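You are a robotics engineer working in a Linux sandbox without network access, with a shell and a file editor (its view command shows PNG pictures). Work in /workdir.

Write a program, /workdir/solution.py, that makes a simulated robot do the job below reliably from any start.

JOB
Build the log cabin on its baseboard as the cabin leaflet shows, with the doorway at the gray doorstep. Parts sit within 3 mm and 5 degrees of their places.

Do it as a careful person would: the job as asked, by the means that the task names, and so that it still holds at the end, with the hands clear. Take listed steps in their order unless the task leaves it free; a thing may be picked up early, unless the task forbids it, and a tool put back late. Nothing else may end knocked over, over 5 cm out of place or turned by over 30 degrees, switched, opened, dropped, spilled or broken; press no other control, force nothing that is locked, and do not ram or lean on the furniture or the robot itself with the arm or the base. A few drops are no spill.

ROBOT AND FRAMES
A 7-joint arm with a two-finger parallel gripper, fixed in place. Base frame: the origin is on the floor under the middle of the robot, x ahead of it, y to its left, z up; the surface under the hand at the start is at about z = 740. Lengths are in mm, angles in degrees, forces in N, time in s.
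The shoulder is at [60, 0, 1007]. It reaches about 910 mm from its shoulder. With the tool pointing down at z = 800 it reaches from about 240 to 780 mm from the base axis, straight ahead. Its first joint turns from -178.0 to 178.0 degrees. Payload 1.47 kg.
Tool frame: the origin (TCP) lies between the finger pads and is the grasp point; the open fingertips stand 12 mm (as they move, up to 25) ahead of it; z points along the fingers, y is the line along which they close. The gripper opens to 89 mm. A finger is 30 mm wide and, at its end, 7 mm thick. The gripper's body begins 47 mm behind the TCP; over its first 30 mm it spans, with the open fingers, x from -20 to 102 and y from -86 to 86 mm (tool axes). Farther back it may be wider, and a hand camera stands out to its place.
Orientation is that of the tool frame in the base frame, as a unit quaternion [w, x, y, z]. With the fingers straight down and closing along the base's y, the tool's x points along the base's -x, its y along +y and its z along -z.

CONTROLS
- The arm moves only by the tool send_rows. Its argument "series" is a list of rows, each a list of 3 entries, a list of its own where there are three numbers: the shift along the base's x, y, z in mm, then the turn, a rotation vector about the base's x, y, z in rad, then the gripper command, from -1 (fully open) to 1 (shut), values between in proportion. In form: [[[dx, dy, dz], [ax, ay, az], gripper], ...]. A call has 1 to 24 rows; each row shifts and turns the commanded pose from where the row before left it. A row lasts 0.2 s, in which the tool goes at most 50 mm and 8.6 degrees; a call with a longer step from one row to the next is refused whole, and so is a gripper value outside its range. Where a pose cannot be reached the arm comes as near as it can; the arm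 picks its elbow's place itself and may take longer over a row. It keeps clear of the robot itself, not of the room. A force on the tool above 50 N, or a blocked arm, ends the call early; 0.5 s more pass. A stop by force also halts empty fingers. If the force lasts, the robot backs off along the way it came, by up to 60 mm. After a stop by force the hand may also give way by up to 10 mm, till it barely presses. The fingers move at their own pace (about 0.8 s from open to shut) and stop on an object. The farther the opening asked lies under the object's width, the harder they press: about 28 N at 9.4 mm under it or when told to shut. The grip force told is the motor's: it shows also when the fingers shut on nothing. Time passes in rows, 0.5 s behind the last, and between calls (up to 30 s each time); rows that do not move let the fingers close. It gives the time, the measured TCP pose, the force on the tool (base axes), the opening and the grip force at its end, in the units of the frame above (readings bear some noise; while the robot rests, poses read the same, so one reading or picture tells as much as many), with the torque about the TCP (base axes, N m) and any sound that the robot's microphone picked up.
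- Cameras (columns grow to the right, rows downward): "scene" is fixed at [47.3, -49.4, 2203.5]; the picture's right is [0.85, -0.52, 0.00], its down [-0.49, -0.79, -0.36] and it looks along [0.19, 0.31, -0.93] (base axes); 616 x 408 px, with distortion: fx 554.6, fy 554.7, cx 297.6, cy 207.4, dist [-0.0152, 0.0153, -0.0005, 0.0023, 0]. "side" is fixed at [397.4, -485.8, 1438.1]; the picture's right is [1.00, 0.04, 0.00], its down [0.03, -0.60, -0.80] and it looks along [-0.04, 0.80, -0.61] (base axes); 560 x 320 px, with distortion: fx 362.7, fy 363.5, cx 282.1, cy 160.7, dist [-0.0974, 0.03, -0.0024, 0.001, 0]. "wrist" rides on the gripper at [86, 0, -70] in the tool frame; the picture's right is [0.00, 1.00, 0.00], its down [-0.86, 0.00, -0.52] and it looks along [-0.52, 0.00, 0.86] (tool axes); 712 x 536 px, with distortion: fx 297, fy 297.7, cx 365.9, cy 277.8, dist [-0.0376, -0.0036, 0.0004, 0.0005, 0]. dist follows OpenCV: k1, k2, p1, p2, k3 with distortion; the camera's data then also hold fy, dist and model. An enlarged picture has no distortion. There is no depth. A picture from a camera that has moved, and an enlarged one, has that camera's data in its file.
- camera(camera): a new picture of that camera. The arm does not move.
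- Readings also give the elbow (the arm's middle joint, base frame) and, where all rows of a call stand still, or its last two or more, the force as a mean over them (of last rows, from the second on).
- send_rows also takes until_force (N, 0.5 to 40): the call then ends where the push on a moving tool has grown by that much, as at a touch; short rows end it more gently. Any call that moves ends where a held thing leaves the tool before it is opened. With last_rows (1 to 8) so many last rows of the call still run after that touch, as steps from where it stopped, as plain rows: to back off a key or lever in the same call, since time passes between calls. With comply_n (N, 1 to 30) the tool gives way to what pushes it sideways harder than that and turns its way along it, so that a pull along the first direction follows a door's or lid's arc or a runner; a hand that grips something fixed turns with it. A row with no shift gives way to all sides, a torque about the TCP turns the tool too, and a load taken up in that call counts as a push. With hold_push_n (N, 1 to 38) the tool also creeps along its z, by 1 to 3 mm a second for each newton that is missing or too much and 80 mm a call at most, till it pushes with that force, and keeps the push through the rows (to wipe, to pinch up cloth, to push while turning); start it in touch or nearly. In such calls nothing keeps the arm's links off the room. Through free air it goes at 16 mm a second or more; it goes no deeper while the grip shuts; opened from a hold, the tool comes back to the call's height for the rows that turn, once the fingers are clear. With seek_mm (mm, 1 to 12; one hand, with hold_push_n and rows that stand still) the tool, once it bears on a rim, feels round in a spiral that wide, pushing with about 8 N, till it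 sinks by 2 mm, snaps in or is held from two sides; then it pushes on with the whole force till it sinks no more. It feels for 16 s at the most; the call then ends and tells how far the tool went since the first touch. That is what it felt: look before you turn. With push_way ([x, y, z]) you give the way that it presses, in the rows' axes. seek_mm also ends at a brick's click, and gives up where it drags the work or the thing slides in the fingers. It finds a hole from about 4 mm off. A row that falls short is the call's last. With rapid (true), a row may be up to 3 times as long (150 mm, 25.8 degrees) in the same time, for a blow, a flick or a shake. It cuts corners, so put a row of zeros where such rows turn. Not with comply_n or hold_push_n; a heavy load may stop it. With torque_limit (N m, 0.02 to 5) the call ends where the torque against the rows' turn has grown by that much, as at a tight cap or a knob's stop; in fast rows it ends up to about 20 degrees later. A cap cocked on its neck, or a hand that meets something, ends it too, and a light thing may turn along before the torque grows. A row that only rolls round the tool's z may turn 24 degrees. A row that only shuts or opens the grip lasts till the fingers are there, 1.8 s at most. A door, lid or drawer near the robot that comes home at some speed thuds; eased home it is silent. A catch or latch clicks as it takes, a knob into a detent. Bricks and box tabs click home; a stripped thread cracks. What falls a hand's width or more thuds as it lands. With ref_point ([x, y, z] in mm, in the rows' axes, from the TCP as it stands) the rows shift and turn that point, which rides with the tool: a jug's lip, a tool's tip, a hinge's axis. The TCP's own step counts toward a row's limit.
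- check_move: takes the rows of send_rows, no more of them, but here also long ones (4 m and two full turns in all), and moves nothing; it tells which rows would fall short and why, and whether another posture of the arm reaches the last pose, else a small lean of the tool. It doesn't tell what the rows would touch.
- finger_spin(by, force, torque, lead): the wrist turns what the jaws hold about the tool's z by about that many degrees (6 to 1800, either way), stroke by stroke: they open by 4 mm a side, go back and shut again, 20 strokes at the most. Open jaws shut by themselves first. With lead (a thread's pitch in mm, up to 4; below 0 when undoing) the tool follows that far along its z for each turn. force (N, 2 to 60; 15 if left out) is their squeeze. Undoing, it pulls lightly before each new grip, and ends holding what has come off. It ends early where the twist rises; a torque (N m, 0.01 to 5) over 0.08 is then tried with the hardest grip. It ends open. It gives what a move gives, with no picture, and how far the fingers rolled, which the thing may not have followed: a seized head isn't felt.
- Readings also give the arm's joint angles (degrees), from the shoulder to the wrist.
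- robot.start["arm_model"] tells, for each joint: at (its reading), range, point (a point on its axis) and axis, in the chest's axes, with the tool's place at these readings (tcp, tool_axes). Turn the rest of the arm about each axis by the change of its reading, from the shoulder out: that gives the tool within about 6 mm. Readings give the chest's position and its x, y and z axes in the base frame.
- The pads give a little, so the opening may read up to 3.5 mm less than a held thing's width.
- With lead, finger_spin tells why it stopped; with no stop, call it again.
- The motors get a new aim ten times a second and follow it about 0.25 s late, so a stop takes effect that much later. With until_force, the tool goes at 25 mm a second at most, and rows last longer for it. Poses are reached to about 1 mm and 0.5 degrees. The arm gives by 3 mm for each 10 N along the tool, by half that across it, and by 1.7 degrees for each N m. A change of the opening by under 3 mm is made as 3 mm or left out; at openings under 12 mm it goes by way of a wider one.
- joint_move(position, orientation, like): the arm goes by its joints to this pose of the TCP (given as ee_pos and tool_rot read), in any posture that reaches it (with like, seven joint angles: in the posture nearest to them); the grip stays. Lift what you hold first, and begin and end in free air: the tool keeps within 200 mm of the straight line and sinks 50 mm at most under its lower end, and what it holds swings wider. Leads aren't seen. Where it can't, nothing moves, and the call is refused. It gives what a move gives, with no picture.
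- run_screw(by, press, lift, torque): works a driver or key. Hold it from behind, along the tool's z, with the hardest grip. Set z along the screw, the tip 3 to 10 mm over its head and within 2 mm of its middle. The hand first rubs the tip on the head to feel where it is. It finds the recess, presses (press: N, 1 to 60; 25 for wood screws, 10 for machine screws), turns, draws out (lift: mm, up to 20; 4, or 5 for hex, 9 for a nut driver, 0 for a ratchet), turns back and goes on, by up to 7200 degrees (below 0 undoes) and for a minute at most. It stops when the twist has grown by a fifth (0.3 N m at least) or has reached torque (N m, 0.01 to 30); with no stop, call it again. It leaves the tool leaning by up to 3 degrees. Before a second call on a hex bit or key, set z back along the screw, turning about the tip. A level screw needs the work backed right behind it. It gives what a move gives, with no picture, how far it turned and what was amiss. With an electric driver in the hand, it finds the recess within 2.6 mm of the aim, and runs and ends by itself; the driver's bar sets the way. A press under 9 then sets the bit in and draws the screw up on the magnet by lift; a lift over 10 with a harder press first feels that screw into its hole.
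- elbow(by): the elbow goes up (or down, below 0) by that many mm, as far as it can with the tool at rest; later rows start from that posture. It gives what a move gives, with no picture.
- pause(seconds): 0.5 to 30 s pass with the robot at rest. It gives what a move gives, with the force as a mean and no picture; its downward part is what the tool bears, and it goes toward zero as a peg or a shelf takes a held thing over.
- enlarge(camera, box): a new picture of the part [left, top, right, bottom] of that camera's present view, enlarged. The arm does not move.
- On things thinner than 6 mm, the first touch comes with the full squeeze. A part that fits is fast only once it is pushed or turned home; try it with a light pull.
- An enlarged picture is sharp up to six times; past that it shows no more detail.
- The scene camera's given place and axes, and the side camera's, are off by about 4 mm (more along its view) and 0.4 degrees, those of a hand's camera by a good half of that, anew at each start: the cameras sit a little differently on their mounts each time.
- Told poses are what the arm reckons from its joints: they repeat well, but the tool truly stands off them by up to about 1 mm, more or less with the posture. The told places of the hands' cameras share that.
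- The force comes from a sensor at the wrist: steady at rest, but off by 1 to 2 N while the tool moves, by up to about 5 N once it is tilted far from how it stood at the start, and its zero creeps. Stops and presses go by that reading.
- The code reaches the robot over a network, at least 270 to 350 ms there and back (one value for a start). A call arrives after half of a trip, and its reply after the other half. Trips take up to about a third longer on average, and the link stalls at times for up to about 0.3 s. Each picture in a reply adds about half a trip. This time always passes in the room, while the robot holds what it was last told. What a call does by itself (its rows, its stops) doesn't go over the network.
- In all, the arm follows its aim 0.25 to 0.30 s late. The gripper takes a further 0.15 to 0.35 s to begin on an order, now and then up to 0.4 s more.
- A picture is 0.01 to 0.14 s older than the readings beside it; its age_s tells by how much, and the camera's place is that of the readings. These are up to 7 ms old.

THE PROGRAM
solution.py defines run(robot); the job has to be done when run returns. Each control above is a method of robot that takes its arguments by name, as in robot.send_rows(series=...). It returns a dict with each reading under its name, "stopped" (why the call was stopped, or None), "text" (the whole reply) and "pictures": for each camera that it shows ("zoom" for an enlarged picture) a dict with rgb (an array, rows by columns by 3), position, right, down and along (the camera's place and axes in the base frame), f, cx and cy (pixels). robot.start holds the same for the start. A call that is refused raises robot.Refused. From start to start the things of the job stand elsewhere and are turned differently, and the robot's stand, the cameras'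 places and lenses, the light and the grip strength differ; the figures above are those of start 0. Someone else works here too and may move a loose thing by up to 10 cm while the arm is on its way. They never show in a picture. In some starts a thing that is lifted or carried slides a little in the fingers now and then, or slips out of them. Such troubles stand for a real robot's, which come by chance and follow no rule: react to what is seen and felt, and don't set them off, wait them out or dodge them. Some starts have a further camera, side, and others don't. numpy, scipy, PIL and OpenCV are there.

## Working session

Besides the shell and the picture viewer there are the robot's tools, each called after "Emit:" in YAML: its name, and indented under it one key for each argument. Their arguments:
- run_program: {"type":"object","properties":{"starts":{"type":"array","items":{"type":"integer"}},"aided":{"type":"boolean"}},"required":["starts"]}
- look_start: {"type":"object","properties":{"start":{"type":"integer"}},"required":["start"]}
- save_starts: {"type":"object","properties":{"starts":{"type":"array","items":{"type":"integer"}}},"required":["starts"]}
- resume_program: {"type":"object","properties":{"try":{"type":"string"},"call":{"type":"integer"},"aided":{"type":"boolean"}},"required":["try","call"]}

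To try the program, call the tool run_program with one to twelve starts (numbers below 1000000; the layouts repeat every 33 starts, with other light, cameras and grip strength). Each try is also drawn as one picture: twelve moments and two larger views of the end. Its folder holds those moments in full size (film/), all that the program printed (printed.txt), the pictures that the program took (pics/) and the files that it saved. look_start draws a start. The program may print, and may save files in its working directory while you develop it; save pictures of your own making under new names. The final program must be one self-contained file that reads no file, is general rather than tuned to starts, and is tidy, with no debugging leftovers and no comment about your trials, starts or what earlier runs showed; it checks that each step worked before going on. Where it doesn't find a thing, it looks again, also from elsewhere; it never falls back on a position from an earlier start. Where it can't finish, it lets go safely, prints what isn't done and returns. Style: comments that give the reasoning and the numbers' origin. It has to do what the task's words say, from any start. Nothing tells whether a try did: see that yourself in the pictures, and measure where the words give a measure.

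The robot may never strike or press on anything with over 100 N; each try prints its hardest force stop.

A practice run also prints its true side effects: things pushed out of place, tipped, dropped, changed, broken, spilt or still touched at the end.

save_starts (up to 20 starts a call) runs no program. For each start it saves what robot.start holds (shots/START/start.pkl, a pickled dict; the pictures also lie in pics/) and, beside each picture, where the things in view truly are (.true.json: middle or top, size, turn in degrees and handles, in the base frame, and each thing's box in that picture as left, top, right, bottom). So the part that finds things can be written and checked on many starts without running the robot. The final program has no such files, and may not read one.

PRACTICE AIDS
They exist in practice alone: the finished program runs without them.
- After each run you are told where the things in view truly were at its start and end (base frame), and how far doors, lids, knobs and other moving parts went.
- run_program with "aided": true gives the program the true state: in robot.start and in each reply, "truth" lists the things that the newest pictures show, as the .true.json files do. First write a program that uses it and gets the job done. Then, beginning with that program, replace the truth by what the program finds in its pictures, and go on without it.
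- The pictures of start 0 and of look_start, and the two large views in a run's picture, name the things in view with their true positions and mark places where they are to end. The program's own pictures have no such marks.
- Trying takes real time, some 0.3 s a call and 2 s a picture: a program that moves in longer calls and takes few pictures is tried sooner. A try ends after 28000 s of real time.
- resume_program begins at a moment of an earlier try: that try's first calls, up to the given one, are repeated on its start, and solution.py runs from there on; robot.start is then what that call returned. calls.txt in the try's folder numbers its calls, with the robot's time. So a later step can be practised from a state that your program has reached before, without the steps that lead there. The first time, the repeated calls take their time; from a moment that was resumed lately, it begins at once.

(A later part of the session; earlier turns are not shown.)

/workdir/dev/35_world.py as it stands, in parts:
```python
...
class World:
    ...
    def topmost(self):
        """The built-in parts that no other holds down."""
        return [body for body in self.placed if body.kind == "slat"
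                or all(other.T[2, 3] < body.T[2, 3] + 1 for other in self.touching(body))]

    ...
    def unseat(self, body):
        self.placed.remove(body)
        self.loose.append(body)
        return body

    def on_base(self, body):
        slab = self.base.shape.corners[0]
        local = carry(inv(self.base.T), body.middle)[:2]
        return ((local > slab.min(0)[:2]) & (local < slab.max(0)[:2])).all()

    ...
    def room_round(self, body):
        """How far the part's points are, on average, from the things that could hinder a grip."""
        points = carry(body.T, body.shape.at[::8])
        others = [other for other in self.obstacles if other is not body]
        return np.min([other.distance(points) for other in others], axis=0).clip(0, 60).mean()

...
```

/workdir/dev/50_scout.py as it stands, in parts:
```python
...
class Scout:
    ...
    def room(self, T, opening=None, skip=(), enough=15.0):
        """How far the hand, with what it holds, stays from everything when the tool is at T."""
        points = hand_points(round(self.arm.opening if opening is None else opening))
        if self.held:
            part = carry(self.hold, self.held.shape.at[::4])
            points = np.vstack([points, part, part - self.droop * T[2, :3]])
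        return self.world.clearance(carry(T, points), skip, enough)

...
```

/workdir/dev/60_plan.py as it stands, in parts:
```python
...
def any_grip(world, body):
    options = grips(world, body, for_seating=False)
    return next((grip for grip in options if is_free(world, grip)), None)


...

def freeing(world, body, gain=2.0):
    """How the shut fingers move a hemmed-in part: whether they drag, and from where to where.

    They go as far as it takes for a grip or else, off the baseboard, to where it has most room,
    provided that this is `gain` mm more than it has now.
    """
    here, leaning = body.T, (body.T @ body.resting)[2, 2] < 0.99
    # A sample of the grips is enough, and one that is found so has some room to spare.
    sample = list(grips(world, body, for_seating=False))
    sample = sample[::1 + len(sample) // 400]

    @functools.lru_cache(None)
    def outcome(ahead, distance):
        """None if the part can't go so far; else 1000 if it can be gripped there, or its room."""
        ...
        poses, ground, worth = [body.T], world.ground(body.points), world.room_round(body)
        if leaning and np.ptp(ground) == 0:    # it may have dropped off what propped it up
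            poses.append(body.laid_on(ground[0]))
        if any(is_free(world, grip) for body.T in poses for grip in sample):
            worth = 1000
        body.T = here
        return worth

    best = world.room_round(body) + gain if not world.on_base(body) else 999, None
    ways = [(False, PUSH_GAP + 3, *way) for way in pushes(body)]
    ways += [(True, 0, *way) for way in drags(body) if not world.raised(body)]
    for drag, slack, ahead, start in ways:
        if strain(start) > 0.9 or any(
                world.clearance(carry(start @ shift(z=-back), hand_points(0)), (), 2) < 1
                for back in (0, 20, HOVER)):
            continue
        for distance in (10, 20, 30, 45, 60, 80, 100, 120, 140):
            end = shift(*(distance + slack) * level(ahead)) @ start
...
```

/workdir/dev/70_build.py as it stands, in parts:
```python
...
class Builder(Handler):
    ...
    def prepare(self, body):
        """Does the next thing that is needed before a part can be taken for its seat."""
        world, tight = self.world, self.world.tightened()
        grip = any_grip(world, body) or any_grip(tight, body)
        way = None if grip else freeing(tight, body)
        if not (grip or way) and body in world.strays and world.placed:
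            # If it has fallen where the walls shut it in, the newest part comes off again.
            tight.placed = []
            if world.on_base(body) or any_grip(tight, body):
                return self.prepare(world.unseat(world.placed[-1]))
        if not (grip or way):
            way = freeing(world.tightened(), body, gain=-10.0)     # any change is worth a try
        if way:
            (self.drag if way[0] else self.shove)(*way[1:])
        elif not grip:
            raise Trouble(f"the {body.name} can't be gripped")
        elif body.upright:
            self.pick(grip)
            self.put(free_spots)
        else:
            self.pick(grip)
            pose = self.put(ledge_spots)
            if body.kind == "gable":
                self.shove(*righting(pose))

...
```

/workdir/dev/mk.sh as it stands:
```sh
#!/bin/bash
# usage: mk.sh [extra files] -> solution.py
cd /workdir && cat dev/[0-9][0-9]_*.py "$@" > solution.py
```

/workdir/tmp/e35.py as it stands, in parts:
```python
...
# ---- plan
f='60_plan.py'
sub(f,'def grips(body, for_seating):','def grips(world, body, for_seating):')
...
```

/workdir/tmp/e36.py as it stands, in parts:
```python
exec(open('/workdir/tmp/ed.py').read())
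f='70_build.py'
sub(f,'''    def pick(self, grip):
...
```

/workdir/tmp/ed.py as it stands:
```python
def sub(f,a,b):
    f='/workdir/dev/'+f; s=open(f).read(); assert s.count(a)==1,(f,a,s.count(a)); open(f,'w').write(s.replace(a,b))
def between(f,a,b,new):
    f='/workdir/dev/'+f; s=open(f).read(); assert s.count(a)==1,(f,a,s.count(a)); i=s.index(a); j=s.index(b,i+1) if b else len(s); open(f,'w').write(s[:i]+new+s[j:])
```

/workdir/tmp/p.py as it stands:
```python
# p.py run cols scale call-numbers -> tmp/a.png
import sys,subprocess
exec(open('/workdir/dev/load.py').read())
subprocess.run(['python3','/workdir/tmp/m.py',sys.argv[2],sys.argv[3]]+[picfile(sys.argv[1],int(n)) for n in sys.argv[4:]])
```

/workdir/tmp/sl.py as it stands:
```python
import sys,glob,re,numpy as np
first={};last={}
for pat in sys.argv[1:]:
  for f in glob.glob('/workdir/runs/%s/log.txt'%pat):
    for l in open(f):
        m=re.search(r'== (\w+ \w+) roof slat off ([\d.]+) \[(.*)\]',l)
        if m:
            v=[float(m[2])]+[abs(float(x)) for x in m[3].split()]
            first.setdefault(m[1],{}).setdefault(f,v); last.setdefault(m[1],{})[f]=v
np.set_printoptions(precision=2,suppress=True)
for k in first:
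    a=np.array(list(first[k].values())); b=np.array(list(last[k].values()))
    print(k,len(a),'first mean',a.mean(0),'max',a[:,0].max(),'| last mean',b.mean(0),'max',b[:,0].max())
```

Emit:
run_program:
  starts: [124,125,126,127,128,129,130,131,132,133,134,135]

```text
start 124: the program ran to its end; ended at 1516 s after 852 calls; force stops 0; side effects: none; picture: runs/055_start124/film.png
truly, at the start (base frame, mm): cabin baseboard middle [408.0, 432.0, 755.0], turned -46.0 degrees; end wall log middle [12.0, 555.0, 759.0], turned -44.0 degrees; end wall log middle [94.0, 446.0, 759.0], turned 175.0 degrees; doorway log middle [272.0, 559.0, 759.0], turned -47.0 degrees; doorway log middle [317.0, 610.0, 759.0], turned 46.0 degrees; long wall log middle [129.0, 630.0, 759.0], turned -44.0 degrees; end wall log middle [43.0, 587.0, 759.0], turned -44.0 degrees; end wall log middle [149.0, 487.0, 759.0], turned -44.0 degrees; doorway log middle [566.0, -25.0, 758.0], turned -119.0 degrees; doorway log middle [628.0, 50.0, 759.0], turned 28.0 degrees; long wall log middle [152.0, 674.0, 759.0], turned -43.0 degrees; end wall log middle [74.0, 620.0, 759.0], turned -44.0 degrees; end wall log middle [180.0, 519.0, 759.0], turned -44.0 degrees; long wall log middle [191.0, 695.0, 759.0], turned -44.0 degrees; long wall log middle [222.0, 728.0, 759.0], turned -44.0 degrees; cabin gable middle [668.0, 304.0, 775.0], turned 123.0 degrees
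truly, at the end (base frame, mm): cabin baseboard middle [409.0, 432.0, 755.0], turned -46.0 degrees; end wall log middle [467.0, 382.0, 790.0], turned -136.0 degrees; end wall log middle [362.0, 492.0, 771.0], turned 44.0 degrees; doorway log middle [347.0, 452.0, 800.0], turned -46.0 degrees; doorway log middle [427.0, 370.0, 800.0], turned 134.0 degrees; long wall log middle [442.0, 463.0, 780.0], turned 134.0 degrees; end wall log middle [362.0, 492.0, 809.0], turned -136.0 degrees; end wall log middle [467.0, 383.0, 771.0], turned -136.0 degrees; doorway log middle [348.0, 452.0, 780.0], turned -46.0 degrees; doorway log middle [427.0, 370.0, 780.0], turned 134.0 degrees; long wall log middle [442.0, 463.0, 800.0], turned 134.0 degrees; end wall log middle [467.0, 383.0, 809.0], turned -136.0 degrees; end wall log middle [362.0, 492.0, 790.0], turned -136.0 degrees; long wall log middle [441.0, 464.0, 819.0], turned 134.0 degrees; long wall log middle [387.0, 411.0, 819.0], turned 134.0 degrees; cabin gable middle [362.0, 491.0, 845.0], turned -136.0 degrees
With 10 parts to go: the fingers shut to 0 mm on the end log.
With 10 parts to go: the end log isn't where it was seen.
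The cabin is built; each part was seen in its seat.

start 125: the program ran to its end; ended at 1349 s after 776 calls; force stops 0; side effects: none; picture: runs/055_start125/film.png
truly, at the start (base frame, mm): cabin baseboard middle [460.0, 119.0, 755.0], turned -93.0 degrees; end wall log middle [324.0, 535.0, 759.0], turned -86.0 degrees; end wall log middle [315.0, 352.0, 759.0], turned -90.0 degrees; doorway log middle [465.0, 315.0, 759.0], turned 0.0 degrees; doorway log middle [560.0, 305.0, 759.0], turned -57.0 degrees; long wall log middle [450.0, 465.0, 759.0], turned -90.0 degrees; end wall log middle [360.0, 498.0, 759.0], turned -90.0 degrees; end wall log middle [360.0, 352.0, 759.0], turned -90.0 degrees; doorway log middle [288.0, -296.0, 759.0], turned 6.0 degrees; doorway log middle [381.0, -347.0, 754.0], turned 129.0 degrees; long wall log middle [495.0, 465.0, 759.0], turned -90.0 degrees; end wall log middle [405.0, 498.0, 759.0], turned -90.0 degrees; end wall log middle [405.0, 352.0, 759.0], turned -90.0 degrees; long wall log middle [540.0, 465.0, 759.0], turned -90.0 degrees; long wall log middle [585.0, 465.0, 759.0], turned -90.0 degrees; cabin gable middle [528.0, -184.0, 775.0], turned -94.0 degrees
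truly, at the end (base frame, mm): cabin baseboard middle [460.0, 119.0, 755.0], turned -93.0 degrees; end wall log middle [472.0, 194.0, 809.0], turned 177.0 degrees; end wall log middle [472.0, 194.0, 771.0], turned 177.0 degrees; doorway log middle [433.0, 177.0, 800.0], turned -93.0 degrees; doorway log middle [426.0, 64.0, 800.0], turned 88.0 degrees; long wall log middle [506.0, 116.0, 780.0], turned 87.0 degrees; end wall log middle [464.0, 42.0, 790.0], turned 177.0 degrees; end wall log middle [464.0, 42.0, 771.0], turned 177.0 degrees; doorway log middle [433.0, 178.0, 780.0], turned -93.0 degrees; doorway log middle [427.0, 62.0, 780.0], turned 87.0 degrees; long wall log middle [505.0, 117.0, 800.0], turned 87.0 degrees; end wall log middle [463.0, 43.0, 809.0], turned 176.0 degrees; end wall log middle [472.0, 194.0, 790.0], turned 177.0 degrees; long wall log middle [506.0, 117.0, 819.0], turned 87.0 degrees; long wall log middle [430.0, 121.0, 819.0], turned -93.0 degrees; cabin gable middle [472.0, 194.0, 845.0], turned 177.0 degrees
With 6 parts to go: the gable has slid in the fingers.
The cabin is built; each part was seen in its seat.

start 126: the program ran to its end; ended at 4039 s after 1771 calls; force stops 0; side effects: none; picture: runs/055_start126/film.png
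truly, at the start (base frame, mm): cabin baseboard middle [382.0, 472.0, 755.0], turned -38.0 degrees; end wall log middle [-23.0, 610.0, 759.0], turned -45.0 degrees; end wall log middle [80.0, 507.0, 759.0], turned -45.0 degrees; doorway log middle [215.0, 574.0, 759.0], turned 152.0 degrees; doorway log middle [283.0, 658.0, 759.0], turned 45.0 degrees; long wall log middle [95.0, 682.0, 759.0], turned -45.0 degrees; end wall log middle [8.0, 642.0, 759.0], turned -45.0 degrees; end wall log middle [142.0, 500.0, 759.0], turned 134.0 degrees; doorway log middle [514.0, -3.0, 747.0], turned 128.0 degrees; doorway log middle [627.0, 95.0, 759.0], turned -120.0 degrees; long wall log middle [127.0, 714.0, 759.0], turned -45.0 degrees; end wall log middle [40.0, 674.0, 759.0], turned -45.0 degrees; end wall log middle [144.0, 571.0, 759.0], turned -45.0 degrees; long wall log middle [159.0, 746.0, 759.0], turned -45.0 degrees; long wall log middle [191.0, 778.0, 759.0], turned -45.0 degrees; cabin gable middle [579.0, 317.0, 775.0], turned -41.0 degrees
truly, at the end (base frame, mm): cabin baseboard middle [382.0, 472.0, 755.0], turned -38.0 degrees; end wall log middle [446.0, 430.0, 790.0], turned -128.0 degrees; end wall log middle [446.0, 432.0, 771.0], turned -128.0 degrees; doorway log middle [408.0, 412.0, 780.0], turned 142.0 degrees; doorway log middle [318.0, 481.0, 800.0], turned -37.0 degrees; long wall log middle [409.0, 507.0, 780.0], turned 142.0 degrees; end wall log middle [326.0, 522.0, 810.0], turned -127.0 degrees; end wall log middle [327.0, 524.0, 771.0], turned 52.0 degrees; doorway log middle [407.0, 412.0, 800.0], turned 142.0 degrees; doorway log middle [318.0, 482.0, 780.0], turned -37.0 degrees; long wall log middle [409.0, 506.0, 800.0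], turned 142.0 degrees; end wall log middle [445.0, 429.0, 810.0], turned -128.0 degrees; end wall log middle [326.0, 523.0, 790.0], turned -127.0 degrees; long wall log middle [409.0, 506.0, 819.0], turned 142.0 degrees; long wall log middle [82.0, 491.0, 759.0], turned 135.0 degrees; cabin gable middle [397.0, 634.0, 790.0], turned -134.0 degrees
With 11 parts to go: the fingers shut to 0 mm on the doorway log.
With 9 parts to go: stopped in row 7: the held thing left the tool; the commanded pose is now the measured one.
With 4 parts to go: stopped in row 4: the held thing left the tool; the commanded pose is now the measured one.
With 2 parts to go: stopped in row 8: the held thing left the tool; the commanded pose is now the measured one.
With 1 parts to go: stopped in row 6: the held thing left the tool; the commanded pose is now the measured one.
With 3 parts to go: there is no free way for the hand.
With 3 parts to go: the end log can't be gripped.
With 20 parts to go: the doorway log can't be gripped.
With 20 parts to go: the end log isn't where it was seen.
With 20 parts to go: the gable isn't where it was seen.
With 20 parts to go: the doorway log isn't where it was seen.
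Not done: the left end log of course 1 isn't in; the right end log of course 1 isn't in; the back long log of course 2 isn't in; the left doorway log of course 2 isn't in; the right doorway log of course 2 isn't in; the left end log of course 3 isn't in; the right end log of course 3 isn't in; the back long log of course 4 isn't in; the left doorway log of course 4 isn't in; the right doorway log of course 4 isn't in; the left end log of course 5 isn't in; the right end log of course 5 isn't in; the back long log of course 6 isn't in; the front long log of course 6 isn't in; the left gable of course 7 isn't in; the right gable of course 7 isn't in; the lower back roof slat isn't in; the lower front roof slat isn't in; the upper back roof slat isn't in; the upper front roof slat isn't in.

start 127: the program ran to its end; ended at 1585 s after 887 calls; force stops 0; side effects: none; picture: runs/055_start127/film.png
truly, at the start (base frame, mm): cabin baseboard middle [254.0, 441.0, 755.0], turned -48.0 degrees; end wall log middle [-151.0, 683.0, 756.0], turned 136.0 degrees; end wall log middle [9.0, 507.0, 759.0], turned -45.0 degrees; doorway log middle [165.0, 573.0, 759.0], turned -143.0 degrees; doorway log middle [233.0, 680.0, 759.0], turned -30.0 degrees; long wall log middle [25.0, 682.0, 759.0], turned -45.0 degrees; end wall log middle [-62.0, 642.0, 759.0], turned -45.0 degrees; end wall log middle [41.0, 539.0, 759.0], turned -45.0 degrees; doorway log middle [500.0, 33.0, 757.0], turned -82.0 degrees; doorway log middle [608.0, 128.0, 747.0], turned -130.0 degrees; long wall log middle [57.0, 714.0, 759.0], turned -45.0 degrees; end wall log middle [-30.0, 674.0, 759.0], turned -45.0 degrees; end wall log middle [73.0, 571.0, 759.0],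 turned -45.0 degrees; long wall log middle [88.0, 746.0, 759.0], turned -45.0 degrees; long wall log middle [120.0, 778.0, 759.0], turned -45.0 degrees; cabin gable middle [509.0, 331.0, 775.0], turned -44.0 degrees
truly, at the end (base frame, mm): cabin baseboard middle [254.0, 441.0, 755.0], turned -48.0 degrees; end wall log middle [311.0, 390.0, 809.0], turned 42.0 degrees; end wall log middle [209.0, 503.0, 771.0], turned -138.0 degrees; doorway log middle [270.0, 377.0, 780.0], turned 132.0 degrees; doorway log middle [193.0, 464.0, 800.0], turned -48.0 degrees; long wall log middle [288.0, 472.0, 780.0], turned -48.0 degrees; end wall log middle [310.0, 389.0, 790.0], turned -138.0 degrees; end wall log middle [311.0, 390.0, 771.0], turned -137.0 degrees; doorway log middle [193.0, 464.0, 780.0], turned -48.0 degrees; doorway log middle [270.0, 378.0, 800.0], turned 132.0 degrees; long wall log middle [287.0, 472.0, 800.0], turned 132.0 degrees; end wall log middle [208.0, 503.0, 809.0], turned -138.0 degrees; end wall log middle [209.0, 503.0, 790.0], turned -138.0 degrees; long wall log middle [288.0, 472.0, 819.0], turned 132.0 degrees; long wall log middle [231.0, 421.0, 819.0], turned 132.0 degrees; cabin gable middle [209.0, 502.0, 845.0], turned 42.0 degrees
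With 6 parts to go: the fingers shut to 0 mm on the gable.
With 5 parts to go: stopped in row 9: the force on the tool changed by as much as was asked; the commanded pose now lies on the row's line, as far along as the tool got.
The cabin is built; each part was seen in its seat.

start 128: the program ran to its end; ended at 1436 s after 853 calls; force stops 0; side effects: none; picture: runs/055_start128/film.png
truly, at the start (base frame, mm): cabin baseboard middle [464.0, 62.0, 755.0], turned -90.0 degrees; end wall log middle [341.0, 547.0, 747.0], turned 173.0 degrees; end wall log middle [315.0, 302.0, 759.0], turned -90.0 degrees; doorway log middle [454.0, 244.0, 759.0], turned 69.0 degrees; doorway log middle [592.0, 251.0, 759.0], turned -73.0 degrees; long wall log middle [450.0, 415.0, 759.0], turned -90.0 degrees; end wall log middle [360.0, 448.0, 759.0], turned -90.0 degrees; end wall log middle [360.0, 302.0, 759.0], turned -90.0 degrees; doorway log middle [336.0, -336.0, 759.0], turned 1.0 degrees; doorway log middle [434.0, -365.0, 759.0], turned -54.0 degrees; long wall log middle [495.0, 415.0, 759.0], turned -90.0 degrees; end wall log middle [405.0, 448.0, 759.0], turned -90.0 degrees; end wall log middle [405.0, 302.0, 759.0], turned -90.0 degrees; long wall log middle [540.0, 415.0, 759.0], turned -90.0 degrees; long wall log middle [585.0, 415.0, 759.0], turned -90.0 degrees; cabin gable middle [528.0, -173.0, 775.0], turned -89.0 degrees
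truly, at the end (base frame, mm): cabin baseboard middle [464.0, 62.0, 755.0], turned -90.0 degrees; end wall log middle [473.0, -14.0, 809.0], turned 0.0 degrees; end wall log middle [473.0, 137.0, 771.0], turned -180.0 degrees; doorway log middle [435.0, 4.0, 780.0], turned 90.0 degrees; doorway log middle [434.0, 5.0, 800.0], turned 90.0 degrees; long wall log middle [510.0, 62.0, 780.0], turned 90.0 degrees; end wall log middle [473.0, -14.0, 790.0], turned 180.0 degrees; end wall log middle [473.0, -14.0, 771.0], turned -180.0 degrees; doorway log middle [435.0, 118.0, 780.0], turned -89.0 degrees; doorway log middle [435.0, 119.0, 800.0], turned -90.0 degrees; long wall log middle [511.0, 62.0, 800.0], turned 90.0 degrees; end wall log middle [473.0, 138.0, 809.0], turned 180.0 degrees; end wall log middle [473.0, 138.0, 790.0], turned -180.0 degrees; long wall log middle [510.0, 62.0, 819.0], turned 90.0 degrees; long wall log middle [434.0, 62.0, 819.0], turned 90.0 degrees; cabin gable middle [472.0, 137.0, 845.0], turned 0.0 degrees
The cabin is built; each part was seen in its seat.

start 129: the program ran to its end; ended at 1953 s after 1138 calls; force stops 0; side effects: none; picture: runs/055_start129/film.png
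truly, at the start (base frame, mm): cabin baseboard middle [292.0, 471.0, 755.0], turned -49.0 degrees; end wall log middle [-59.0, 646.0, 759.0], turned -45.0 degrees; end wall log middle [45.0, 542.0, 759.0], turned -45.0 degrees; doorway log middle [177.0, 622.0, 759.0], turned 45.0 degrees; doorway log middle [247.0, 693.0, 759.0], turned 45.0 degrees; long wall log middle [60.0, 718.0, 759.0], turned -45.0 degrees; end wall log middle [-27.0, 677.0, 759.0], turned -45.0 degrees; end wall log middle [76.0, 574.0, 759.0], turned -45.0 degrees; doorway log middle [506.0, 80.0, 759.0], turned -3.0 degrees; doorway log middle [629.0, 222.0, 759.0], turned -83.0 degrees; long wall log middle [92.0, 750.0, 759.0], turned -45.0 degrees; end wall log middle [-28.0, 752.0, 759.0], turned 129.0 degrees; end wall log middle [108.0, 606.0, 759.0], turned -45.0 degrees; long wall log middle [124.0, 781.0, 759.0], turned -45.0 degrees; long wall log middle [156.0, 813.0, 759.0], turned -45.0 degrees; cabin gable middle [543.0, 374.0, 775.0], turned -46.0 degrees
truly, at the end (base frame, mm): cabin baseboard middle [292.0, 471.0, 755.0], turned -49.0 degrees; end wall log middle [347.0, 419.0, 790.0], turned -139.0 degrees; end wall log middle [248.0, 535.0, 771.0], turned -140.0 degrees; doorway log middle [306.0, 409.0, 780.0], turned 131.0 degrees; doorway log middle [307.0, 409.0, 800.0], turned 132.0 degrees; long wall log middle [326.0, 502.0, 780.0], turned 131.0 degrees; end wall log middle [248.0, 535.0, 809.0], turned -139.0 degrees; end wall log middle [347.0, 419.0, 771.0], turned -139.0 degrees; doorway log middle [232.0, 496.0, 780.0], turned -49.0 degrees; doorway log middle [232.0, 496.0, 800.0], turned -49.0 degrees; long wall log middle [327.0, 502.0, 800.0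], turned 131.0 degrees; end wall log middle [347.0, 419.0, 809.0], turned 41.0 degrees; end wall log middle [248.0, 535.0, 790.0], turned -139.0 degrees; long wall log middle [327.0, 502.0, 819.0], turned 131.0 degrees; long wall log middle [270.0, 452.0, 819.0], turned 131.0 degrees; cabin gable middle [248.0, 535.0, 845.0], turned 41.0 degrees
With 16 parts to go: stopped in row 8: the held thing left the tool; the commanded pose is now the measured one.
With 14 parts to go: stopped in row 8: the held thing left the tool; the commanded pose is now the measured one.
With 4 parts to go: something is in the way of the lower back roof slat.
With 1 parts to go: stopped in row 22: the held thing left the tool; the commanded pose is now the measured one.
The cabin is built; each part was seen in its seat.

start 130: the program ran to its end; ended at 1697 s after 982 calls; force stops 0; side effects: none; picture: runs/055_start130/film.png
truly, at the start (base frame, mm): cabin baseboard middle [411.0, 456.0, 755.0], turned -43.0 degrees; end wall log middle [-28.0, 657.0, 757.0], turned 173.0 degrees; end wall log middle [151.0, 507.0, 759.0], turned -45.0 degrees; doorway log middle [283.0, 587.0, 759.0], turned 45.0 degrees; doorway log middle [351.0, 646.0, 759.0], turned 24.0 degrees; long wall log middle [166.0, 682.0, 759.0], turned -45.0 degrees; end wall log middle [79.0, 642.0, 759.0], turned -45.0 degrees; end wall log middle [182.0, 539.0, 759.0], turned -45.0 degrees; doorway log middle [596.0, 57.0, 759.0], turned -82.0 degrees; doorway log middle [730.0, 217.0, 759.0], turned -141.0 degrees; long wall log middle [198.0, 714.0, 759.0], turned -45.0 degrees; end wall log middle [111.0, 674.0, 759.0], turned -45.0 degrees; end wall log middle [214.0,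 571.0, 759.0], turned -45.0 degrees; long wall log middle [230.0, 746.0, 759.0], turned -45.0 degrees; long wall log middle [262.0, 778.0, 759.0], turned -45.0 degrees; cabin gable middle [698.0, 329.0, 775.0], turned 161.0 degrees
truly, at the end (base frame, mm): cabin baseboard middle [410.0, 456.0, 755.0], turned -43.0 degrees; end wall log middle [360.0, 514.0, 809.0], turned 47.0 degrees; end wall log middle [361.0, 515.0, 771.0], turned -133.0 degrees; doorway log middle [431.0, 395.0, 780.0], turned 137.0 degrees; doorway log middle [431.0, 395.0, 800.0], turned 137.0 degrees; long wall log middle [442.0, 490.0, 780.0], turned 136.0 degrees; end wall log middle [471.0, 410.0, 790.0], turned -133.0 degrees; end wall log middle [471.0, 410.0, 771.0], turned -133.0 degrees; doorway log middle [348.0, 474.0, 780.0], turned -42.0 degrees; doorway log middle [347.0, 474.0, 800.0], turned -43.0 degrees; long wall log middle [441.0, 490.0, 800.0], turned 137.0 degrees; end wall log middle [471.0, 410.0, 809.0], turned -133.0 degrees; end wall log middle [360.0, 514.0, 790.0], turned -133.0 degrees; long wall log middle [442.0, 490.0, 819.0], turned 137.0 degrees; long wall log middle [390.0, 434.0, 819.0], turned -43.0 degrees; cabin gable middle [361.0, 514.0, 845.0], turned -133.0 degrees
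With 15 parts to go: stopped in row 4: the held thing left the tool; the commanded pose is now the measured one.
With 9 parts to go: stopped in row 7: the held thing left the tool; the commanded pose is now the measured one.
The cabin is built; each part was seen in its seat.

start 131: the program ran to its end; ended at 1485 s after 834 calls; force stops 0; side effects: none; picture: runs/055_start131/film.png
truly, at the start (base frame, mm): cabin baseboard middle [385.0, 474.0, 755.0], turned -44.0 degrees; end wall log middle [-24.0, 662.0, 759.0], turned -49.0 degrees; end wall log middle [123.0, 536.0, 759.0], turned -47.0 degrees; doorway log middle [258.0, 612.0, 759.0], turned 43.0 degrees; doorway log middle [349.0, 676.0, 759.0], turned -114.0 degrees; long wall log middle [145.0, 711.0, 759.0], turned -47.0 degrees; end wall log middle [57.0, 674.0, 759.0], turned -47.0 degrees; end wall log middle [156.0, 567.0, 759.0], turned -47.0 degrees; doorway log middle [655.0, 79.0, 747.0], turned -131.0 degrees; doorway log middle [713.0, 242.0, 759.0], turned -44.0 degrees; long wall log middle [178.0, 742.0, 759.0], turned -47.0 degrees; end wall log middle [90.0, 705.0, 759.0], turned -47.0 degrees; end wall log middle [189.0, 598.0, 759.0], turned -47.0 degrees; long wall log middle [211.0, 773.0, 759.0], turned -47.0 degrees; long wall log middle [244.0, 803.0, 759.0], turned -47.0 degrees; cabin gable middle [617.0, 344.0, 775.0], turned -47.0 degrees
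truly, at the end (base frame, mm): cabin baseboard middle [386.0, 474.0, 755.0], turned -44.0 degrees; end wall log middle [446.0, 427.0, 790.0], turned -134.0 degrees; end wall log middle [337.0, 533.0, 771.0], turned -134.0 degrees; doorway log middle [323.0, 493.0, 780.0], turned -44.0 degrees; doorway log middle [324.0, 492.0, 800.0], turned -44.0 degrees; long wall log middle [418.0, 507.0, 780.0], turned 135.0 degrees; end wall log middle [336.0, 532.0, 809.0], turned -134.0 degrees; end wall log middle [446.0, 427.0, 771.0], turned -134.0 degrees; doorway log middle [406.0, 412.0, 800.0], turned 136.0 degrees; doorway log middle [406.0, 412.0, 780.0], turned 135.0 degrees; long wall log middle [418.0, 507.0, 800.0], turned 136.0 degrees; end wall log middle [446.0, 427.0, 809.0], turned -134.0 degrees; end wall log middle [337.0, 533.0, 790.0], turned -135.0 degrees; long wall log middle [417.0, 506.0, 819.0], turned -44.0 degrees; long wall log middle [365.0, 452.0, 819.0], turned -44.0 degrees; cabin gable middle [336.0, 531.0, 845.0], turned 46.0 degrees
The cabin is built; each part was seen in its seat.

start 132: the program ran to its end; ended at 1334 s after 747 calls; force stops 0; side effects: none; picture: runs/055_start132/film.png
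truly, at the start (base frame, mm): cabin baseboard middle [309.0, 384.0, 755.0], turned -64.0 degrees; end wall log middle [-76.0, 570.0, 759.0], turned -72.0 degrees; end wall log middle [45.0, 472.0, 759.0], turned -45.0 degrees; doorway log middle [189.0, 540.0, 759.0], turned 102.0 degrees; doorway log middle [247.0, 622.0, 759.0], turned 45.0 degrees; long wall log middle [11.0, 704.0, 759.0], turned -42.0 degrees; end wall log middle [-27.0, 607.0, 759.0], turned -45.0 degrees; end wall log middle [76.0, 503.0, 759.0], turned -45.0 degrees; doorway log middle [580.0, 30.0, 759.0], turned 86.0 degrees; doorway log middle [672.0, 129.0, 759.0], turned 95.0 degrees; long wall log middle [92.0, 679.0, 759.0], turned -45.0 degrees; end wall log middle [5.0, 639.0, 759.0], turned -45.0 degrees; end wall log middle [108.0, 535.0, 759.0], turned -45.0 degrees; long wall log middle [70.0, 750.0, 759.0], turned -42.0 degrees; long wall log middle [156.0, 742.0, 759.0], turned -45.0 degrees; cabin gable middle [568.0, 265.0, 775.0], turned -48.0 degrees
truly, at the end (base frame, mm): cabin baseboard middle [309.0, 384.0, 755.0], turned -64.0 degrees; end wall log middle [349.0, 319.0, 790.0], turned -153.0 degrees; end wall log middle [282.0, 456.0, 771.0], turned -154.0 degrees; doorway log middle [307.0, 319.0, 780.0], turned 115.0 degrees; doorway log middle [307.0, 319.0, 800.0], turned 116.0 degrees; long wall log middle [350.0, 405.0, 800.0], turned -64.0 degrees; end wall log middle [283.0, 456.0, 809.0], turned -154.0 degrees; end wall log middle [349.0, 319.0, 771.0], turned -154.0 degrees; doorway log middle [256.0, 423.0, 780.0], turned -64.0 degrees; doorway log middle [257.0, 422.0, 800.0], turned -64.0 degrees; long wall log middle [350.0, 404.0, 780.0],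 turned -64.0 degrees; end wall log middle [349.0, 319.0, 809.0], turned -154.0 degrees; end wall log middle [283.0, 456.0, 790.0], turned -154.0 degrees; long wall log middle [282.0, 371.0, 819.0], turned 116.0 degrees; long wall log middle [350.0, 404.0, 819.0], turned 116.0 degrees; cabin gable middle [283.0, 456.0, 845.0], turned 26.0 degrees
The cabin is built; each part was seen in its seat.

start 133: the program ran to its end; ended at 1707 s after 942 calls; force stops 0; side effects: none; picture: runs/055_start133/film.png
truly, at the start (base frame, mm): cabin baseboard middle [410.0, 372.0, 755.0], turned -43.0 degrees; end wall log middle [-14.0, 467.0, 747.0], turned -50.0 degrees; end wall log middle [137.0, 392.0, 759.0], turned 127.0 degrees; doorway log middle [329.0, 482.0, 747.0], turned -130.0 degrees; doorway log middle [322.0, 563.0, 759.0], turned 48.0 degrees; long wall log middle [133.0, 577.0, 759.0], turned -42.0 degrees; end wall log middle [49.0, 532.0, 759.0], turned -42.0 degrees; end wall log middle [158.0, 435.0, 759.0], turned -42.0 degrees; doorway log middle [566.0, -98.0, 750.0], turned -37.0 degrees; doorway log middle [738.0, 26.0, 747.0], turned 65.0 degrees; long wall log middle [163.0, 611.0, 759.0], turned -42.0 degrees; end wall log middle [79.0, 566.0, 759.0], turned -42.0 degrees; end wall log middle [188.0, 469.0, 759.0], turned -42.0 degrees; long wall log middle [193.0, 645.0, 759.0], turned -42.0 degrees; long wall log middle [251.0, 718.0, 747.0], turned -40.0 degrees; cabin gable middle [619.0, 227.0, 775.0], turned -44.0 degrees
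truly, at the end (base frame, mm): cabin baseboard middle [410.0, 372.0, 755.0], turned -43.0 degrees; end wall log middle [471.0, 327.0, 809.0], turned -133.0 degrees; end wall log middle [360.0, 430.0, 771.0], turned 48.0 degrees; doorway log middle [348.0, 389.0, 800.0], turned -43.0 degrees; doorway log middle [432.0, 311.0, 780.0], turned 137.0 degrees; long wall log middle [441.0, 406.0, 780.0], turned 137.0 degrees; end wall log middle [471.0, 326.0, 790.0], turned -133.0 degrees; end wall log middle [471.0, 327.0, 771.0], turned -133.0 degrees; doorway log middle [347.0, 389.0, 780.0], turned -43.0 degrees; doorway log middle [431.0, 311.0, 800.0], turned 137.0 degrees; long wall log middle [441.0, 406.0, 800.0], turned 137.0 degrees; end wall log middle [360.0, 430.0, 809.0], turned -133.0 degrees; end wall log middle [360.0, 430.0, 790.0], turned -133.0 degrees; long wall log middle [441.0, 406.0, 819.0], turned 137.0 degrees; long wall log middle [389.0, 351.0, 819.0], turned 137.0 degrees; cabin gable middle [359.0, 430.0, 845.0], turned 47.0 degrees
The cabin is built; each part was seen in its seat.

start 134: the program ran to its end; ended at 1403 s after 802 calls; force stops 0; side effects: none; picture: runs/055_start134/film.png
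truly, at the start (base frame, mm): cabin baseboard middle [449.0, 179.0, 755.0], turned -95.0 degrees; end wall log middle [315.0, 542.0, 759.0], turned -89.0 degrees; end wall log middle [317.0, 396.0, 759.0], turned -89.0 degrees; doorway log middle [468.0, 362.0, 759.0], turned 1.0 degrees; doorway log middle [568.0, 363.0, 759.0], turned 1.0 degrees; long wall log middle [451.0, 511.0, 759.0], turned -89.0 degrees; end wall log middle [360.0, 543.0, 759.0], turned -89.0 degrees; end wall log middle [362.0, 397.0, 759.0], turned -89.0 degrees; doorway log middle [364.0, -301.0, 753.0], turned -131.0 degrees; doorway log middle [408.0, -255.0, 759.0], turned -96.0 degrees; long wall log middle [496.0, 512.0, 759.0], turned -89.0 degrees; end wall log middle [414.0, 620.0, 758.0], turned -81.0 degrees; end wall log middle [407.0, 398.0, 759.0], turned -89.0 degrees; long wall log middle [535.0, 536.0, 759.0], turned -90.0 degrees; long wall log middle [586.0, 513.0, 759.0], turned -89.0 degrees; cabin gable middle [537.0, -177.0, 775.0], turned 94.0 degrees
truly, at the end (base frame, mm): cabin baseboard middle [449.0, 179.0, 755.0], turned -95.0 degrees; end wall log middle [451.0, 103.0, 790.0], turned 175.0 degrees; end wall log middle [463.0, 254.0, 771.0], turned 175.0 degrees; doorway log middle [414.0, 124.0, 780.0], turned 85.0 degrees; doorway log middle [425.0, 239.0, 800.0], turned -95.0 degrees; long wall log middle [494.0, 175.0, 780.0], turned -95.0 degrees; end wall log middle [464.0, 254.0, 809.0], turned 175.0 degrees; end wall log middle [451.0, 103.0, 771.0], turned 175.0 degrees; doorway log middle [414.0, 125.0, 800.0], turned 85.0 degrees; doorway log middle [424.0, 239.0, 780.0], turned -95.0 degrees; long wall log middle [495.0, 176.0, 800.0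], turned -95.0 degrees; end wall log middle [450.0, 102.0, 809.0], turned 175.0 degrees; end wall log middle [464.0, 254.0, 790.0], turned 175.0 degrees; long wall log middle [495.0, 175.0, 819.0], turned -95.0 degrees; long wall log middle [419.0, 181.0, 819.0], turned -95.0 degrees; cabin gable middle [464.0, 253.0, 845.0], turned 175.0 degrees
The cabin is built; each part was seen in its seat.

start 135: the program ran to its end; ended at 1680 s after 958 calls; force stops 0; side effects: none; picture: runs/055_start135/film.png
truly, at the start (base frame, mm): cabin baseboard middle [304.0, 470.0, 755.0], turned -49.0 degrees; end wall log middle [-100.0, 597.0, 759.0], turned -43.0 degrees; end wall log middle [7.0, 497.0, 759.0], turned -43.0 degrees; doorway log middle [132.0, 627.0, 759.0], turned -40.0 degrees; doorway log middle [204.0, 655.0, 759.0], turned 47.0 degrees; long wall log middle [16.0, 673.0, 759.0], turned -43.0 degrees; end wall log middle [-69.0, 630.0, 759.0], turned -43.0 degrees; end wall log middle [37.0, 530.0, 759.0], turned -43.0 degrees; doorway log middle [545.0, 65.0, 759.0], turned 115.0 degrees; doorway log middle [648.0, 170.0, 759.0], turned 99.0 degrees; long wall log middle [-7.0, 774.0, 759.0], turned 140.0 degrees; end wall log middle [-39.0, 662.0, 759.0], turned -43.0 degrees; end wall log middle [68.0, 563.0, 759.0], turned -43.0 degrees; long wall log middle [78.0, 739.0, 759.0], turned -43.0 degrees; long wall log middle [108.0, 772.0, 759.0], turned -43.0 degrees; cabin gable middle [523.0, 296.0, 775.0], turned -46.0 degrees
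truly, at the end (base frame, mm): cabin baseboard middle [304.0, 470.0, 755.0], turned -49.0 degrees; end wall log middle [360.0, 418.0, 790.0], turned -140.0 degrees; end wall log middle [260.0, 532.0, 771.0], turned -139.0 degrees; doorway log middle [243.0, 493.0, 800.0], turned -49.0 degrees; doorway log middle [319.0, 407.0, 800.0], turned 131.0 degrees; long wall log middle [338.0, 499.0, 780.0], turned 131.0 degrees; end wall log middle [260.0, 532.0, 809.0], turned -139.0 degrees; end wall log middle [360.0, 417.0, 771.0], turned -139.0 degrees; doorway log middle [244.0, 493.0, 780.0], turned -48.0 degrees; doorway log middle [319.0, 407.0, 780.0], turned 130.0 degrees; long wall log middle [281.0, 450.0, 819.0], turned -49.0 degrees; end wall log middle [359.0, 418.0, 809.0], turned -139.0 degrees; end wall log middle [260.0, 531.0, 790.0], turned -139.0 degrees; long wall log middle [338.0, 499.0, 800.0], turned 131.0 degrees; long wall log middle [338.0, 500.0, 819.0], turned 131.0 degrees; cabin gable middle [260.0, 532.0, 845.0], turned 41.0 degrees
With 12 parts to go: stopped in row 5: the held thing left the tool; the commanded pose is now the measured one.
With 5 parts to go: the gable has slid in the fingers.
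With 3 parts to go: stopped in row 4: the held thing left the tool; the commanded pose is now the measured one.
With 1 parts to go: stopped in row 4: the held thing left the tool; the commanded pose is now the measured one.
The cabin is built; each part was seen in its seat.
```

```bash
cd /workdir; python3 tmp/sl.py "055_*"; grep -n "== right gable" runs/055_start126/log.txt | head -1; awk '/== right gable/{f=1} f' runs/055_start126/log.txt | grep -v "^ee_pos\|^tool_rot" | head -120 | cut -c1-230
```

```text
lower back 12 first mean [0.32 0.52 0.45 0.23 1.41 0.09 0.12] max 0.45 | last mean [0.42 0.58 0.62 0.3  1.31 0.08 0.12] max 0.72
lower front 12 first mean [0.33 0.58 0.51 0.19 1.45 0.07 0.15] max 0.5 | last mean [0.36 0.59 0.41 0.28 1.28 0.08 0.17] max 0.53
upper back 12 first mean [0.46 0.72 0.7  0.65 1.78 0.09 0.14] max 0.72 | last mean [0.46 0.69 0.68 0.52 1.93 0.09 0.18] max 0.67
upper front 11 first mean [0.83 2.13 0.66 0.18 1.83 0.1  0.23] max 4.46 | last mean [0.42 0.75 0.57 0.3  1.77 0.08 0.19] max 0.61
127:703 == right gable of course 7 off 0.24 [ 0.5  0.4 -0.2  0.1  0.1 -0.2] m 0.62 t 1268
703 == right gable of course 7 off 0.24 [ 0.5  0.4 -0.2  0.1  0.1 -0.2] m 0.62 t 1268
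703 fetch lower back roof slat
710  examine slat [442.4 139.2 760.5] yaw 138.5 pitch -0.0 roll -0.0 m 0.56
   ! 719 send_rows stopped in row 4: the held thing left the tool; the commanded pose is now the measured one [0.1, 0.7, 0.5]
   SLIP at [451.6 130.1 833.4] t 1296.0 since grip 3.5 opening 0.0
TROUBLE With 4 parts to go: stopped in row 4: the held thing left the tool; the commanded pose is now the measured one.
720  stock: missing {'slat': 1} surplus {}
753  stock done: missing {} surplus {} []
753 fetch lower back roof slat
759 == left gable of course 7 off 0.12 [0.2 0.3 0.1 0.1 0.1 0. ] m 0.63 t 1362
765 == right gable of course 7 off 0.21 [ 0.5  0.4  0.   0.1  0.1 -0.2] m 0.64 t 1371
765 fetch lower back roof slat
772  examine slat [441.  138.  760.5] yaw 140.4 pitch -0.0 roll -0.0 m 0.55
782  pick slat [440.9 138.2 760.5] yaw 140.3 pitch -0.0 roll -0.0 m 0.77 hold [-17.   0.  23.] lean 0 open 52.6 -> 32.9
788  line_up dhold [-1.11, 0.19, -0.4, 0.0, 0.62, 0.14] m 0.69 dbase [-0.53, 0.05, -0.1] m 0.75
   h -0.4 False
800 == lower back roof slat off 0.45 [ 1.  -0.9  0.1  1.3  0.1  0.2] m 0.75 t 1437
800 fetch lower front roof slat
806  examine slat [480.2 181.9 760.5] yaw 138.5 pitch -0.0 roll -0.0 m 0.55
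815  pick slat [480.3 181.5 760.5] yaw 138.3 pitch -0.0 roll -0.0 m 0.76 hold [-12.   0.  23.] lean 0 open 44.6 -> 32.9
819  line_up dhold [-0.27, 0.3, -0.29, -0.0, 0.36, 0.06] m 0.77 dbase [0.42, 0.42, 0.02] m 0.70
   h 0.7 False
832 == lower front roof slat off 0.28 [ 0.2  0.7 -0.4  1.4  0.   0.2] m 0.76 t 1499
832 fetch upper back roof slat
838  examine slat [517.9 224.8 760.5] yaw 138.5 pitch -0.0 roll -0.0 m 0.57
847  pick slat [518.1 224.3 760.5] yaw 138.4 pitch -0.0 roll -0.0 m 0.76 hold [-12.   0.  23.] lean 0 open 44.6 -> 32.9
   ! 848 send_rows stopped in row 8: the held thing left the tool; the commanded pose is now the measured one [0.3, -0.1, -0.3]
   SLIP at [411.8 306.5 909.8] t 1529.6 since grip 6.2 opening 0.0
TROUBLE With 2 parts to go: stopped in row 8: the held thing left the tool; the commanded pose is now the measured one.
849  stock: missing {'slat': 1} surplus {}
883  stock done: missing {} surplus {} []
883 fetch upper back roof slat
889 == lower back roof slat off 0.67 [ 1.  -1.5  0.8  1.4  0.1  0.2] m 0.76 t 1596
896 == lower front roof slat off 0.28 [ 0.2  0.8 -0.3  1.4  0.   0.2] m 0.77 t 1607
896 fetch upper back roof slat
902  examine slat [390.6 284.2 753.5] yaw 147.9 pitch -5.7 roll 0.8 m 0.54
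911  pick slat [391.  283.7 754.2] yaw 148.0 pitch -5.7 roll 0.8 m 0.76 hold [-12.   0.  23.] lean 6 open 52.6 -> 32.9
914  line_up dhold [-0.5, 0.35, -0.27, -0.0, 0.63, -0.05] m 0.76 dbase [-0.15, 0.22, 0.01] m 0.73
   h -0.9 False
926 == upper back roof slat off 0.34 [-0.2  0.2  0.   1.7 -0.1  0.3] m 0.71 t 1660
926 fetch upper front roof slat
934  examine slat [555.5 267.2 760.5] yaw 138.5 pitch -0.0 roll -0.0 m 0.56
943  pick slat [555.9 266.5 760.5] yaw 138.8 pitch -0.0 roll -0.0 m 0.74 hold [-12.   0.  23.] lean 0 open 44.6 -> 32.9
   ! 945 send_rows stopped in row 6: the held thing left the tool; the commanded pose is now the measured one [-0.4, 0.2, 0.7]
   SLIP at [337.1 485.4 961. ] t 1698.6 since grip 12.4 opening 0.0
TROUBLE With 1 parts to go: stopped in row 6: the held thing left the tool; the commanded pose is now the measured one.
946  stock: missing {'slat': 1} surplus {}
995  stock done: missing {} surplus {} ['slat [360.5 490.6 833.5] yaw -23.3 pitch -39.3 roll 33.3 m 0.63']
995 fetch upper front roof slat
1002  examine slat [360.3 491.  833.3] yaw -23.2 pitch -39.3 roll 32.9 m 0.53
1012  pick slat [359.8 441.9 848.3] yaw -37.4 pitch 0.1 roll 31.4 m 0.74 hold [-12.   0.  23.] lean 31 open 52.6 -> 32.9
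1020  put slat [278.8 380.7 744. ] yaw -44.6 pitch 0.2 roll -0.1 m 0.74
1020 fetch lower front roof slat
1026  examine slat [367.7 479.2 821.7] yaw -20.2 pitch -31.9 roll -155.7 m 0.60
1036  pick slat [372.3 477.8 821.7] yaw -20.0 pitch -31.9 roll -155.7 m 0.43 hold [-45.9   0.   83.3] lean 23 open 44.6 -> 33.6
TROUBLE With 3 parts to go: there is no free way for the hand.
1048  put slat [491.2 196.4 754.8] yaw 45.0 pitch -0.1 roll -179.9 m 0.43
1048 fetch lower front roof slat
1056  examine slat [397.6 491.  864.9] yaw 142.5 pitch 0.1 roll 31.8 m 0.73
TROUBLE With 3 parts to go: the end log can't be gripped.
1057 fetch left end log of course 1
1069  examine AGAIN door [407.9 409.6 816.9] yaw 143.4 pitch -3.5 roll 17.1 m 0.58
1069  examine door [407.9 409.6 816.9] yaw 143.4 pitch -3.5 roll 17.1 m 0.58
TROUBLE With 20 parts to go: the doorway log can't be gripped.
1070  stock: missing {'long': 1, 'door': 1} surplus {}
1138  stock done: missing {'end': 5, 'long': 4, 'door': 4, 'gable': 2} surplus {} ['end [371.1 440.3 820.8] yaw 142.6 pitch -0.2 roll 7.8 m 0.47', 'slat [419.5 474.2 865.3] yaw 142.5 pitch 0.1 roll 31.2 m 0.35', 'slat [414.2 514.2
1138 fetch left end log of course 1
1144  examine end [370.3 440.9 820.5] yaw 142.5 pitch -0.1 roll 11.6 m 0.43
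TROUBLE With 20 parts to go: the end log isn't where it was seen.
1150  stock: missing {'end': 5, 'long': 4, 'door': 4, 'gable': 2} surplus {}
   unwind 1197 [-60.8, -20.0, 115.2, 85.0, 18.1, 86.1, -12.1] [64.6, 10.6, 2.5, 85.5, -0.6, 84.1, 0.6] clock: 2268.9
1224  stock done: missing {'end': 5, 'long': 4, 'door': 4} surplus {} ['end [371.2 440.1 821. ] yaw 142.5 pitch -0.0 roll 10.4 m 0.48', 'slat [414.7 514.9 834.4] yaw 142.5 pitch 0.0 roll 141.9 m 0.41', 'slat [397.7 491.1 865.4] ya
1224 fetch left end log of course 1
TROUBLE With 20 parts to go: the gable isn't where it was seen.
1238  stock: missing {'end': 6, 'long': 4, 'door': 4, 'gable': 1} surplus {}
1309  stock done: missing {'end': 4, 'long': 4, 'door': 4, 'gable': 2} surplus {} ['end [359.1 451.6 821.8] yaw 142.5 pitch 0.2 roll 171.2 m 0.44', 'end [357.8 452.1 796. ] yaw -37.8 pitch 10.3 roll 94.4 m 0.40', 'slat [415.  515.
1309 fetch left end log of course 1
1315  examine end [370.  440.8 820.3] yaw 142.5 pitch -0.1 roll 12.1 m 0.55
1325  pick end [366.3 444.2 820.3] yaw 142.4 pitch -0.1 roll 12.1 m 0.64 hold [30.  -0.6 28.1] lean 8 open 34.4 -> 14.9
1333  put end [ 80.6 493.6 759.2] yaw -44.7 pitch -0.2 roll 0.1 m 0.64
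1333 fetch left end log of course 1
1346  examine AGAIN slat [447.8 557.2 743.5] yaw 137.8 pitch -0.0 roll 180.0 m 0.42
1346  examine slat [447.8 557.2 743.5] yaw 137.8 pitch -0.0 roll 180.0 m 0.42
1355  drag [447.8 557.2 774.8] [434.5 572.1 774.8] 
1355 fetch left end log of course 1
TROUBLE With 20 parts to go: the doorway log isn't where it was seen.
1369  stock: missing {'end': 5, 'long': 4, 'door': 4, 'gable': 2, 'slat': 1} surplus {}
1434  stock done: missing {'end': 2, 'long': 1, 'door': 4, 'slat': 2} surplus {} ['long [409.3 504.6 820.4] yaw -38.2 pitch -0.1 roll 0.9 m 0.57', 'gable [398.  633.3 790.4] yaw 46.0 pitch 41.7 roll 91.6 m 0.69', 'gable [495.1 539
1434 fetch left end log of course 1
1440  examine long [361.5 444.5 800.6] yaw 142.2 pitch -0.1 roll -154.1 m 0.48
1448  shove [380.3 468.7 817.2] [362.5 445.7 817.2]
1448 fetch left end log of course 1
1454  examine long [360.9 445.1 802.2] yaw 142.2 pitch -0.0 roll 18.3 m 0.46
1462  shove [374.4 462.4 818.9] [356.6 439.5 818.9]
1462 fetch left end log of course 1
1469  examine long [362.2 445.9 800.6] yaw 142.2 pitch -0.2 roll 0.0 m 0.51
1477  shove [379.5 468.2 817.8] [355.6 437.4 817.8]
1477 fetch left end log of course 1
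1485  examine long [363.2 446.4 799.9] yaw 142.2 pitch -0.1 roll 151.2 m 0.47
1493  shove [377.2 464.5 817.3] [359.4 441.5 817.3]
1493 fetch left end log of course 1
1499  examine long [363.1 446.5 800.2] yaw 142.2 pitch -0.1 roll 151.3 m 0.48
1508  shove [377.1 464.5 817.5] [359.3 441.6 817.5]
1508 fetch left end log of course 1
1515  examine long [363.2 446.6 799.9] yaw 142.2 pitch 0.0 roll 147.0 m 0.49
1524  shove [377.3 464.8 816.9] [359.5 441.9 816.9]
1524 fetch left end log of course 1
1531  examine long [362.  445.7 800.6] yaw 142.2 pitch -0.2 roll 0.8 m 0.51
1540  shove [379.3 468.  817.7] [355.4 437.2 817.7]
1540 fetch left end log of course 1
1546  examine long [361.7 445.6 800.9] yaw 142.2 pitch -0.2 roll 3.3 m 0.50
1554  shove [379.2 468.1 817.9] [355.3 437.3 817.9]
1554 fetch left end log of course 1
1562  examine long [362.2 445.6 800.2] yaw 142.2 pitch -0.2 roll 1.7 m 0.52
1570  shove [379.6 468.  817.2] [355.7 437.2 817.2]
1570 fetch left end log of course 1
1576  examine long [362.  445.8 800.7] yaw 142.2 pitch -0.2 roll 1.1 m 0.50
1584  shove [379.4 468.1 817.8] [355.5 437.3 817.8]
1584 fetch left end log of course 1
1590  examine long [362.  445.6 800.5] yaw 142.2 pitch -0.2 roll -0.1 m 0.51
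```

```bash
cd /workdir; cat > tmp/e1.py <<'E'
exec(open('/workdir/tmp/ed.py').read())
between('70_build.py','''        if not (grip or way) and body in world.strays and world.placed:''','''        if way:
            (self.drag''','''        if not (grip or way):
            other = hindrance(tight, body)
            if other:
                return self.prepare(world.unseat(other))
            way = freeing(tight, body, anyhow=True)
''')
sub('60_plan.py','''def freeing(world, body, gain=2.0):
    """How the shut fingers move a hemmed-in part: whether they drag, and from where to where.

    They go as far as it takes for a grip or else, off the baseboard, to where it has most room,
    provided that this is `gain` mm more than it has now.
    """''','''def hindrance(world, body):
    """The built-in part that has to come off again if another has fallen where walls shut it in."""
    def frees(parts):
        rest = copy.copy(world)
        rest.placed = [other for other in world.placed if other not in parts]
        return any_grip(rest, body) is not None

    if body not in world.strays or not (world.on_base(body) or frees(world.placed)):
        return None
    loosest = [other for other in world.topmost[::-1] if any_grip(world, other)]
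    return max(loosest, key=lambda other: frees([other]), default=None)


def freeing(world, body, anyhow=False):
    """How the shut fingers move a hemmed-in part: whether they drag, and from where to where.

    They go as far as it takes for a grip or else, off the baseboard, to where it has more room.
    When nothing else is left to try, they move it anyhow, as it may then come to lie better.
    """''')
sub('60_plan.py','''    best = world.room_round(body) + gain if not world.on_base(body) else 999, None
''','''    room = world.room_round(body)
    best = room - 10 if anyhow else 999 if world.on_base(body) else room + 2, None
''')
E
python3 tmp/e1.py; sed -n '/def prepare/,/def advance/p' dev/70_build.py; dev/mk.sh dev/zz_debug.py; python3 tmp/p.py 055_start126 2 0.6 999 1002 1023 1026
```

```text
    def prepare(self, body):
        """Does the next thing that is needed before a part can be taken for its seat."""
        world, tight = self.world, self.world.tightened()
        grip = any_grip(world, body) or any_grip(tight, body)
        way = None if grip else freeing(tight, body)
        if not (grip or way):
            other = hindrance(tight, body)
            if other:
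                return self.prepare(world.unseat(other))
            way = freeing(tight, body, anyhow=True)
        if way:
            (self.drag if way[0] else self.shove)(*way[1:])
        elif not grip:
            raise Trouble(f"the {body.name} can't be gripped")
        elif body.upright:
            self.pick(grip)
            self.put(free_spots)
        else:
            self.pick(grip)
            pose = self.put(ledge_spots)
            if body.kind == "gable":
                self.shove(*righting(pose))

    def advance(self):Traceback (most recent call last):
  File "/workdir/tmp/p.py", line 4, in <module>
    subprocess.run(['python3','/workdir/tmp/m.py',sys.argv[2],sys.argv[3]]+[picfile(sys.argv[1],int(n)) for n in sys.argv[4:]])
                                                                            ~~~~~~~^^^^^^^^^^^^^^^^^^^^
  File "/workdir/dev/dbg.py", line 37, in picfile
    return fs[calls[-len(fs):].index(n)] if len(fs)<=len(calls) else fs[calls.index(n)]
              ~~~~~~~~~~~~~~~~~~~~~~^^^
ValueError: 999 is not in list
```

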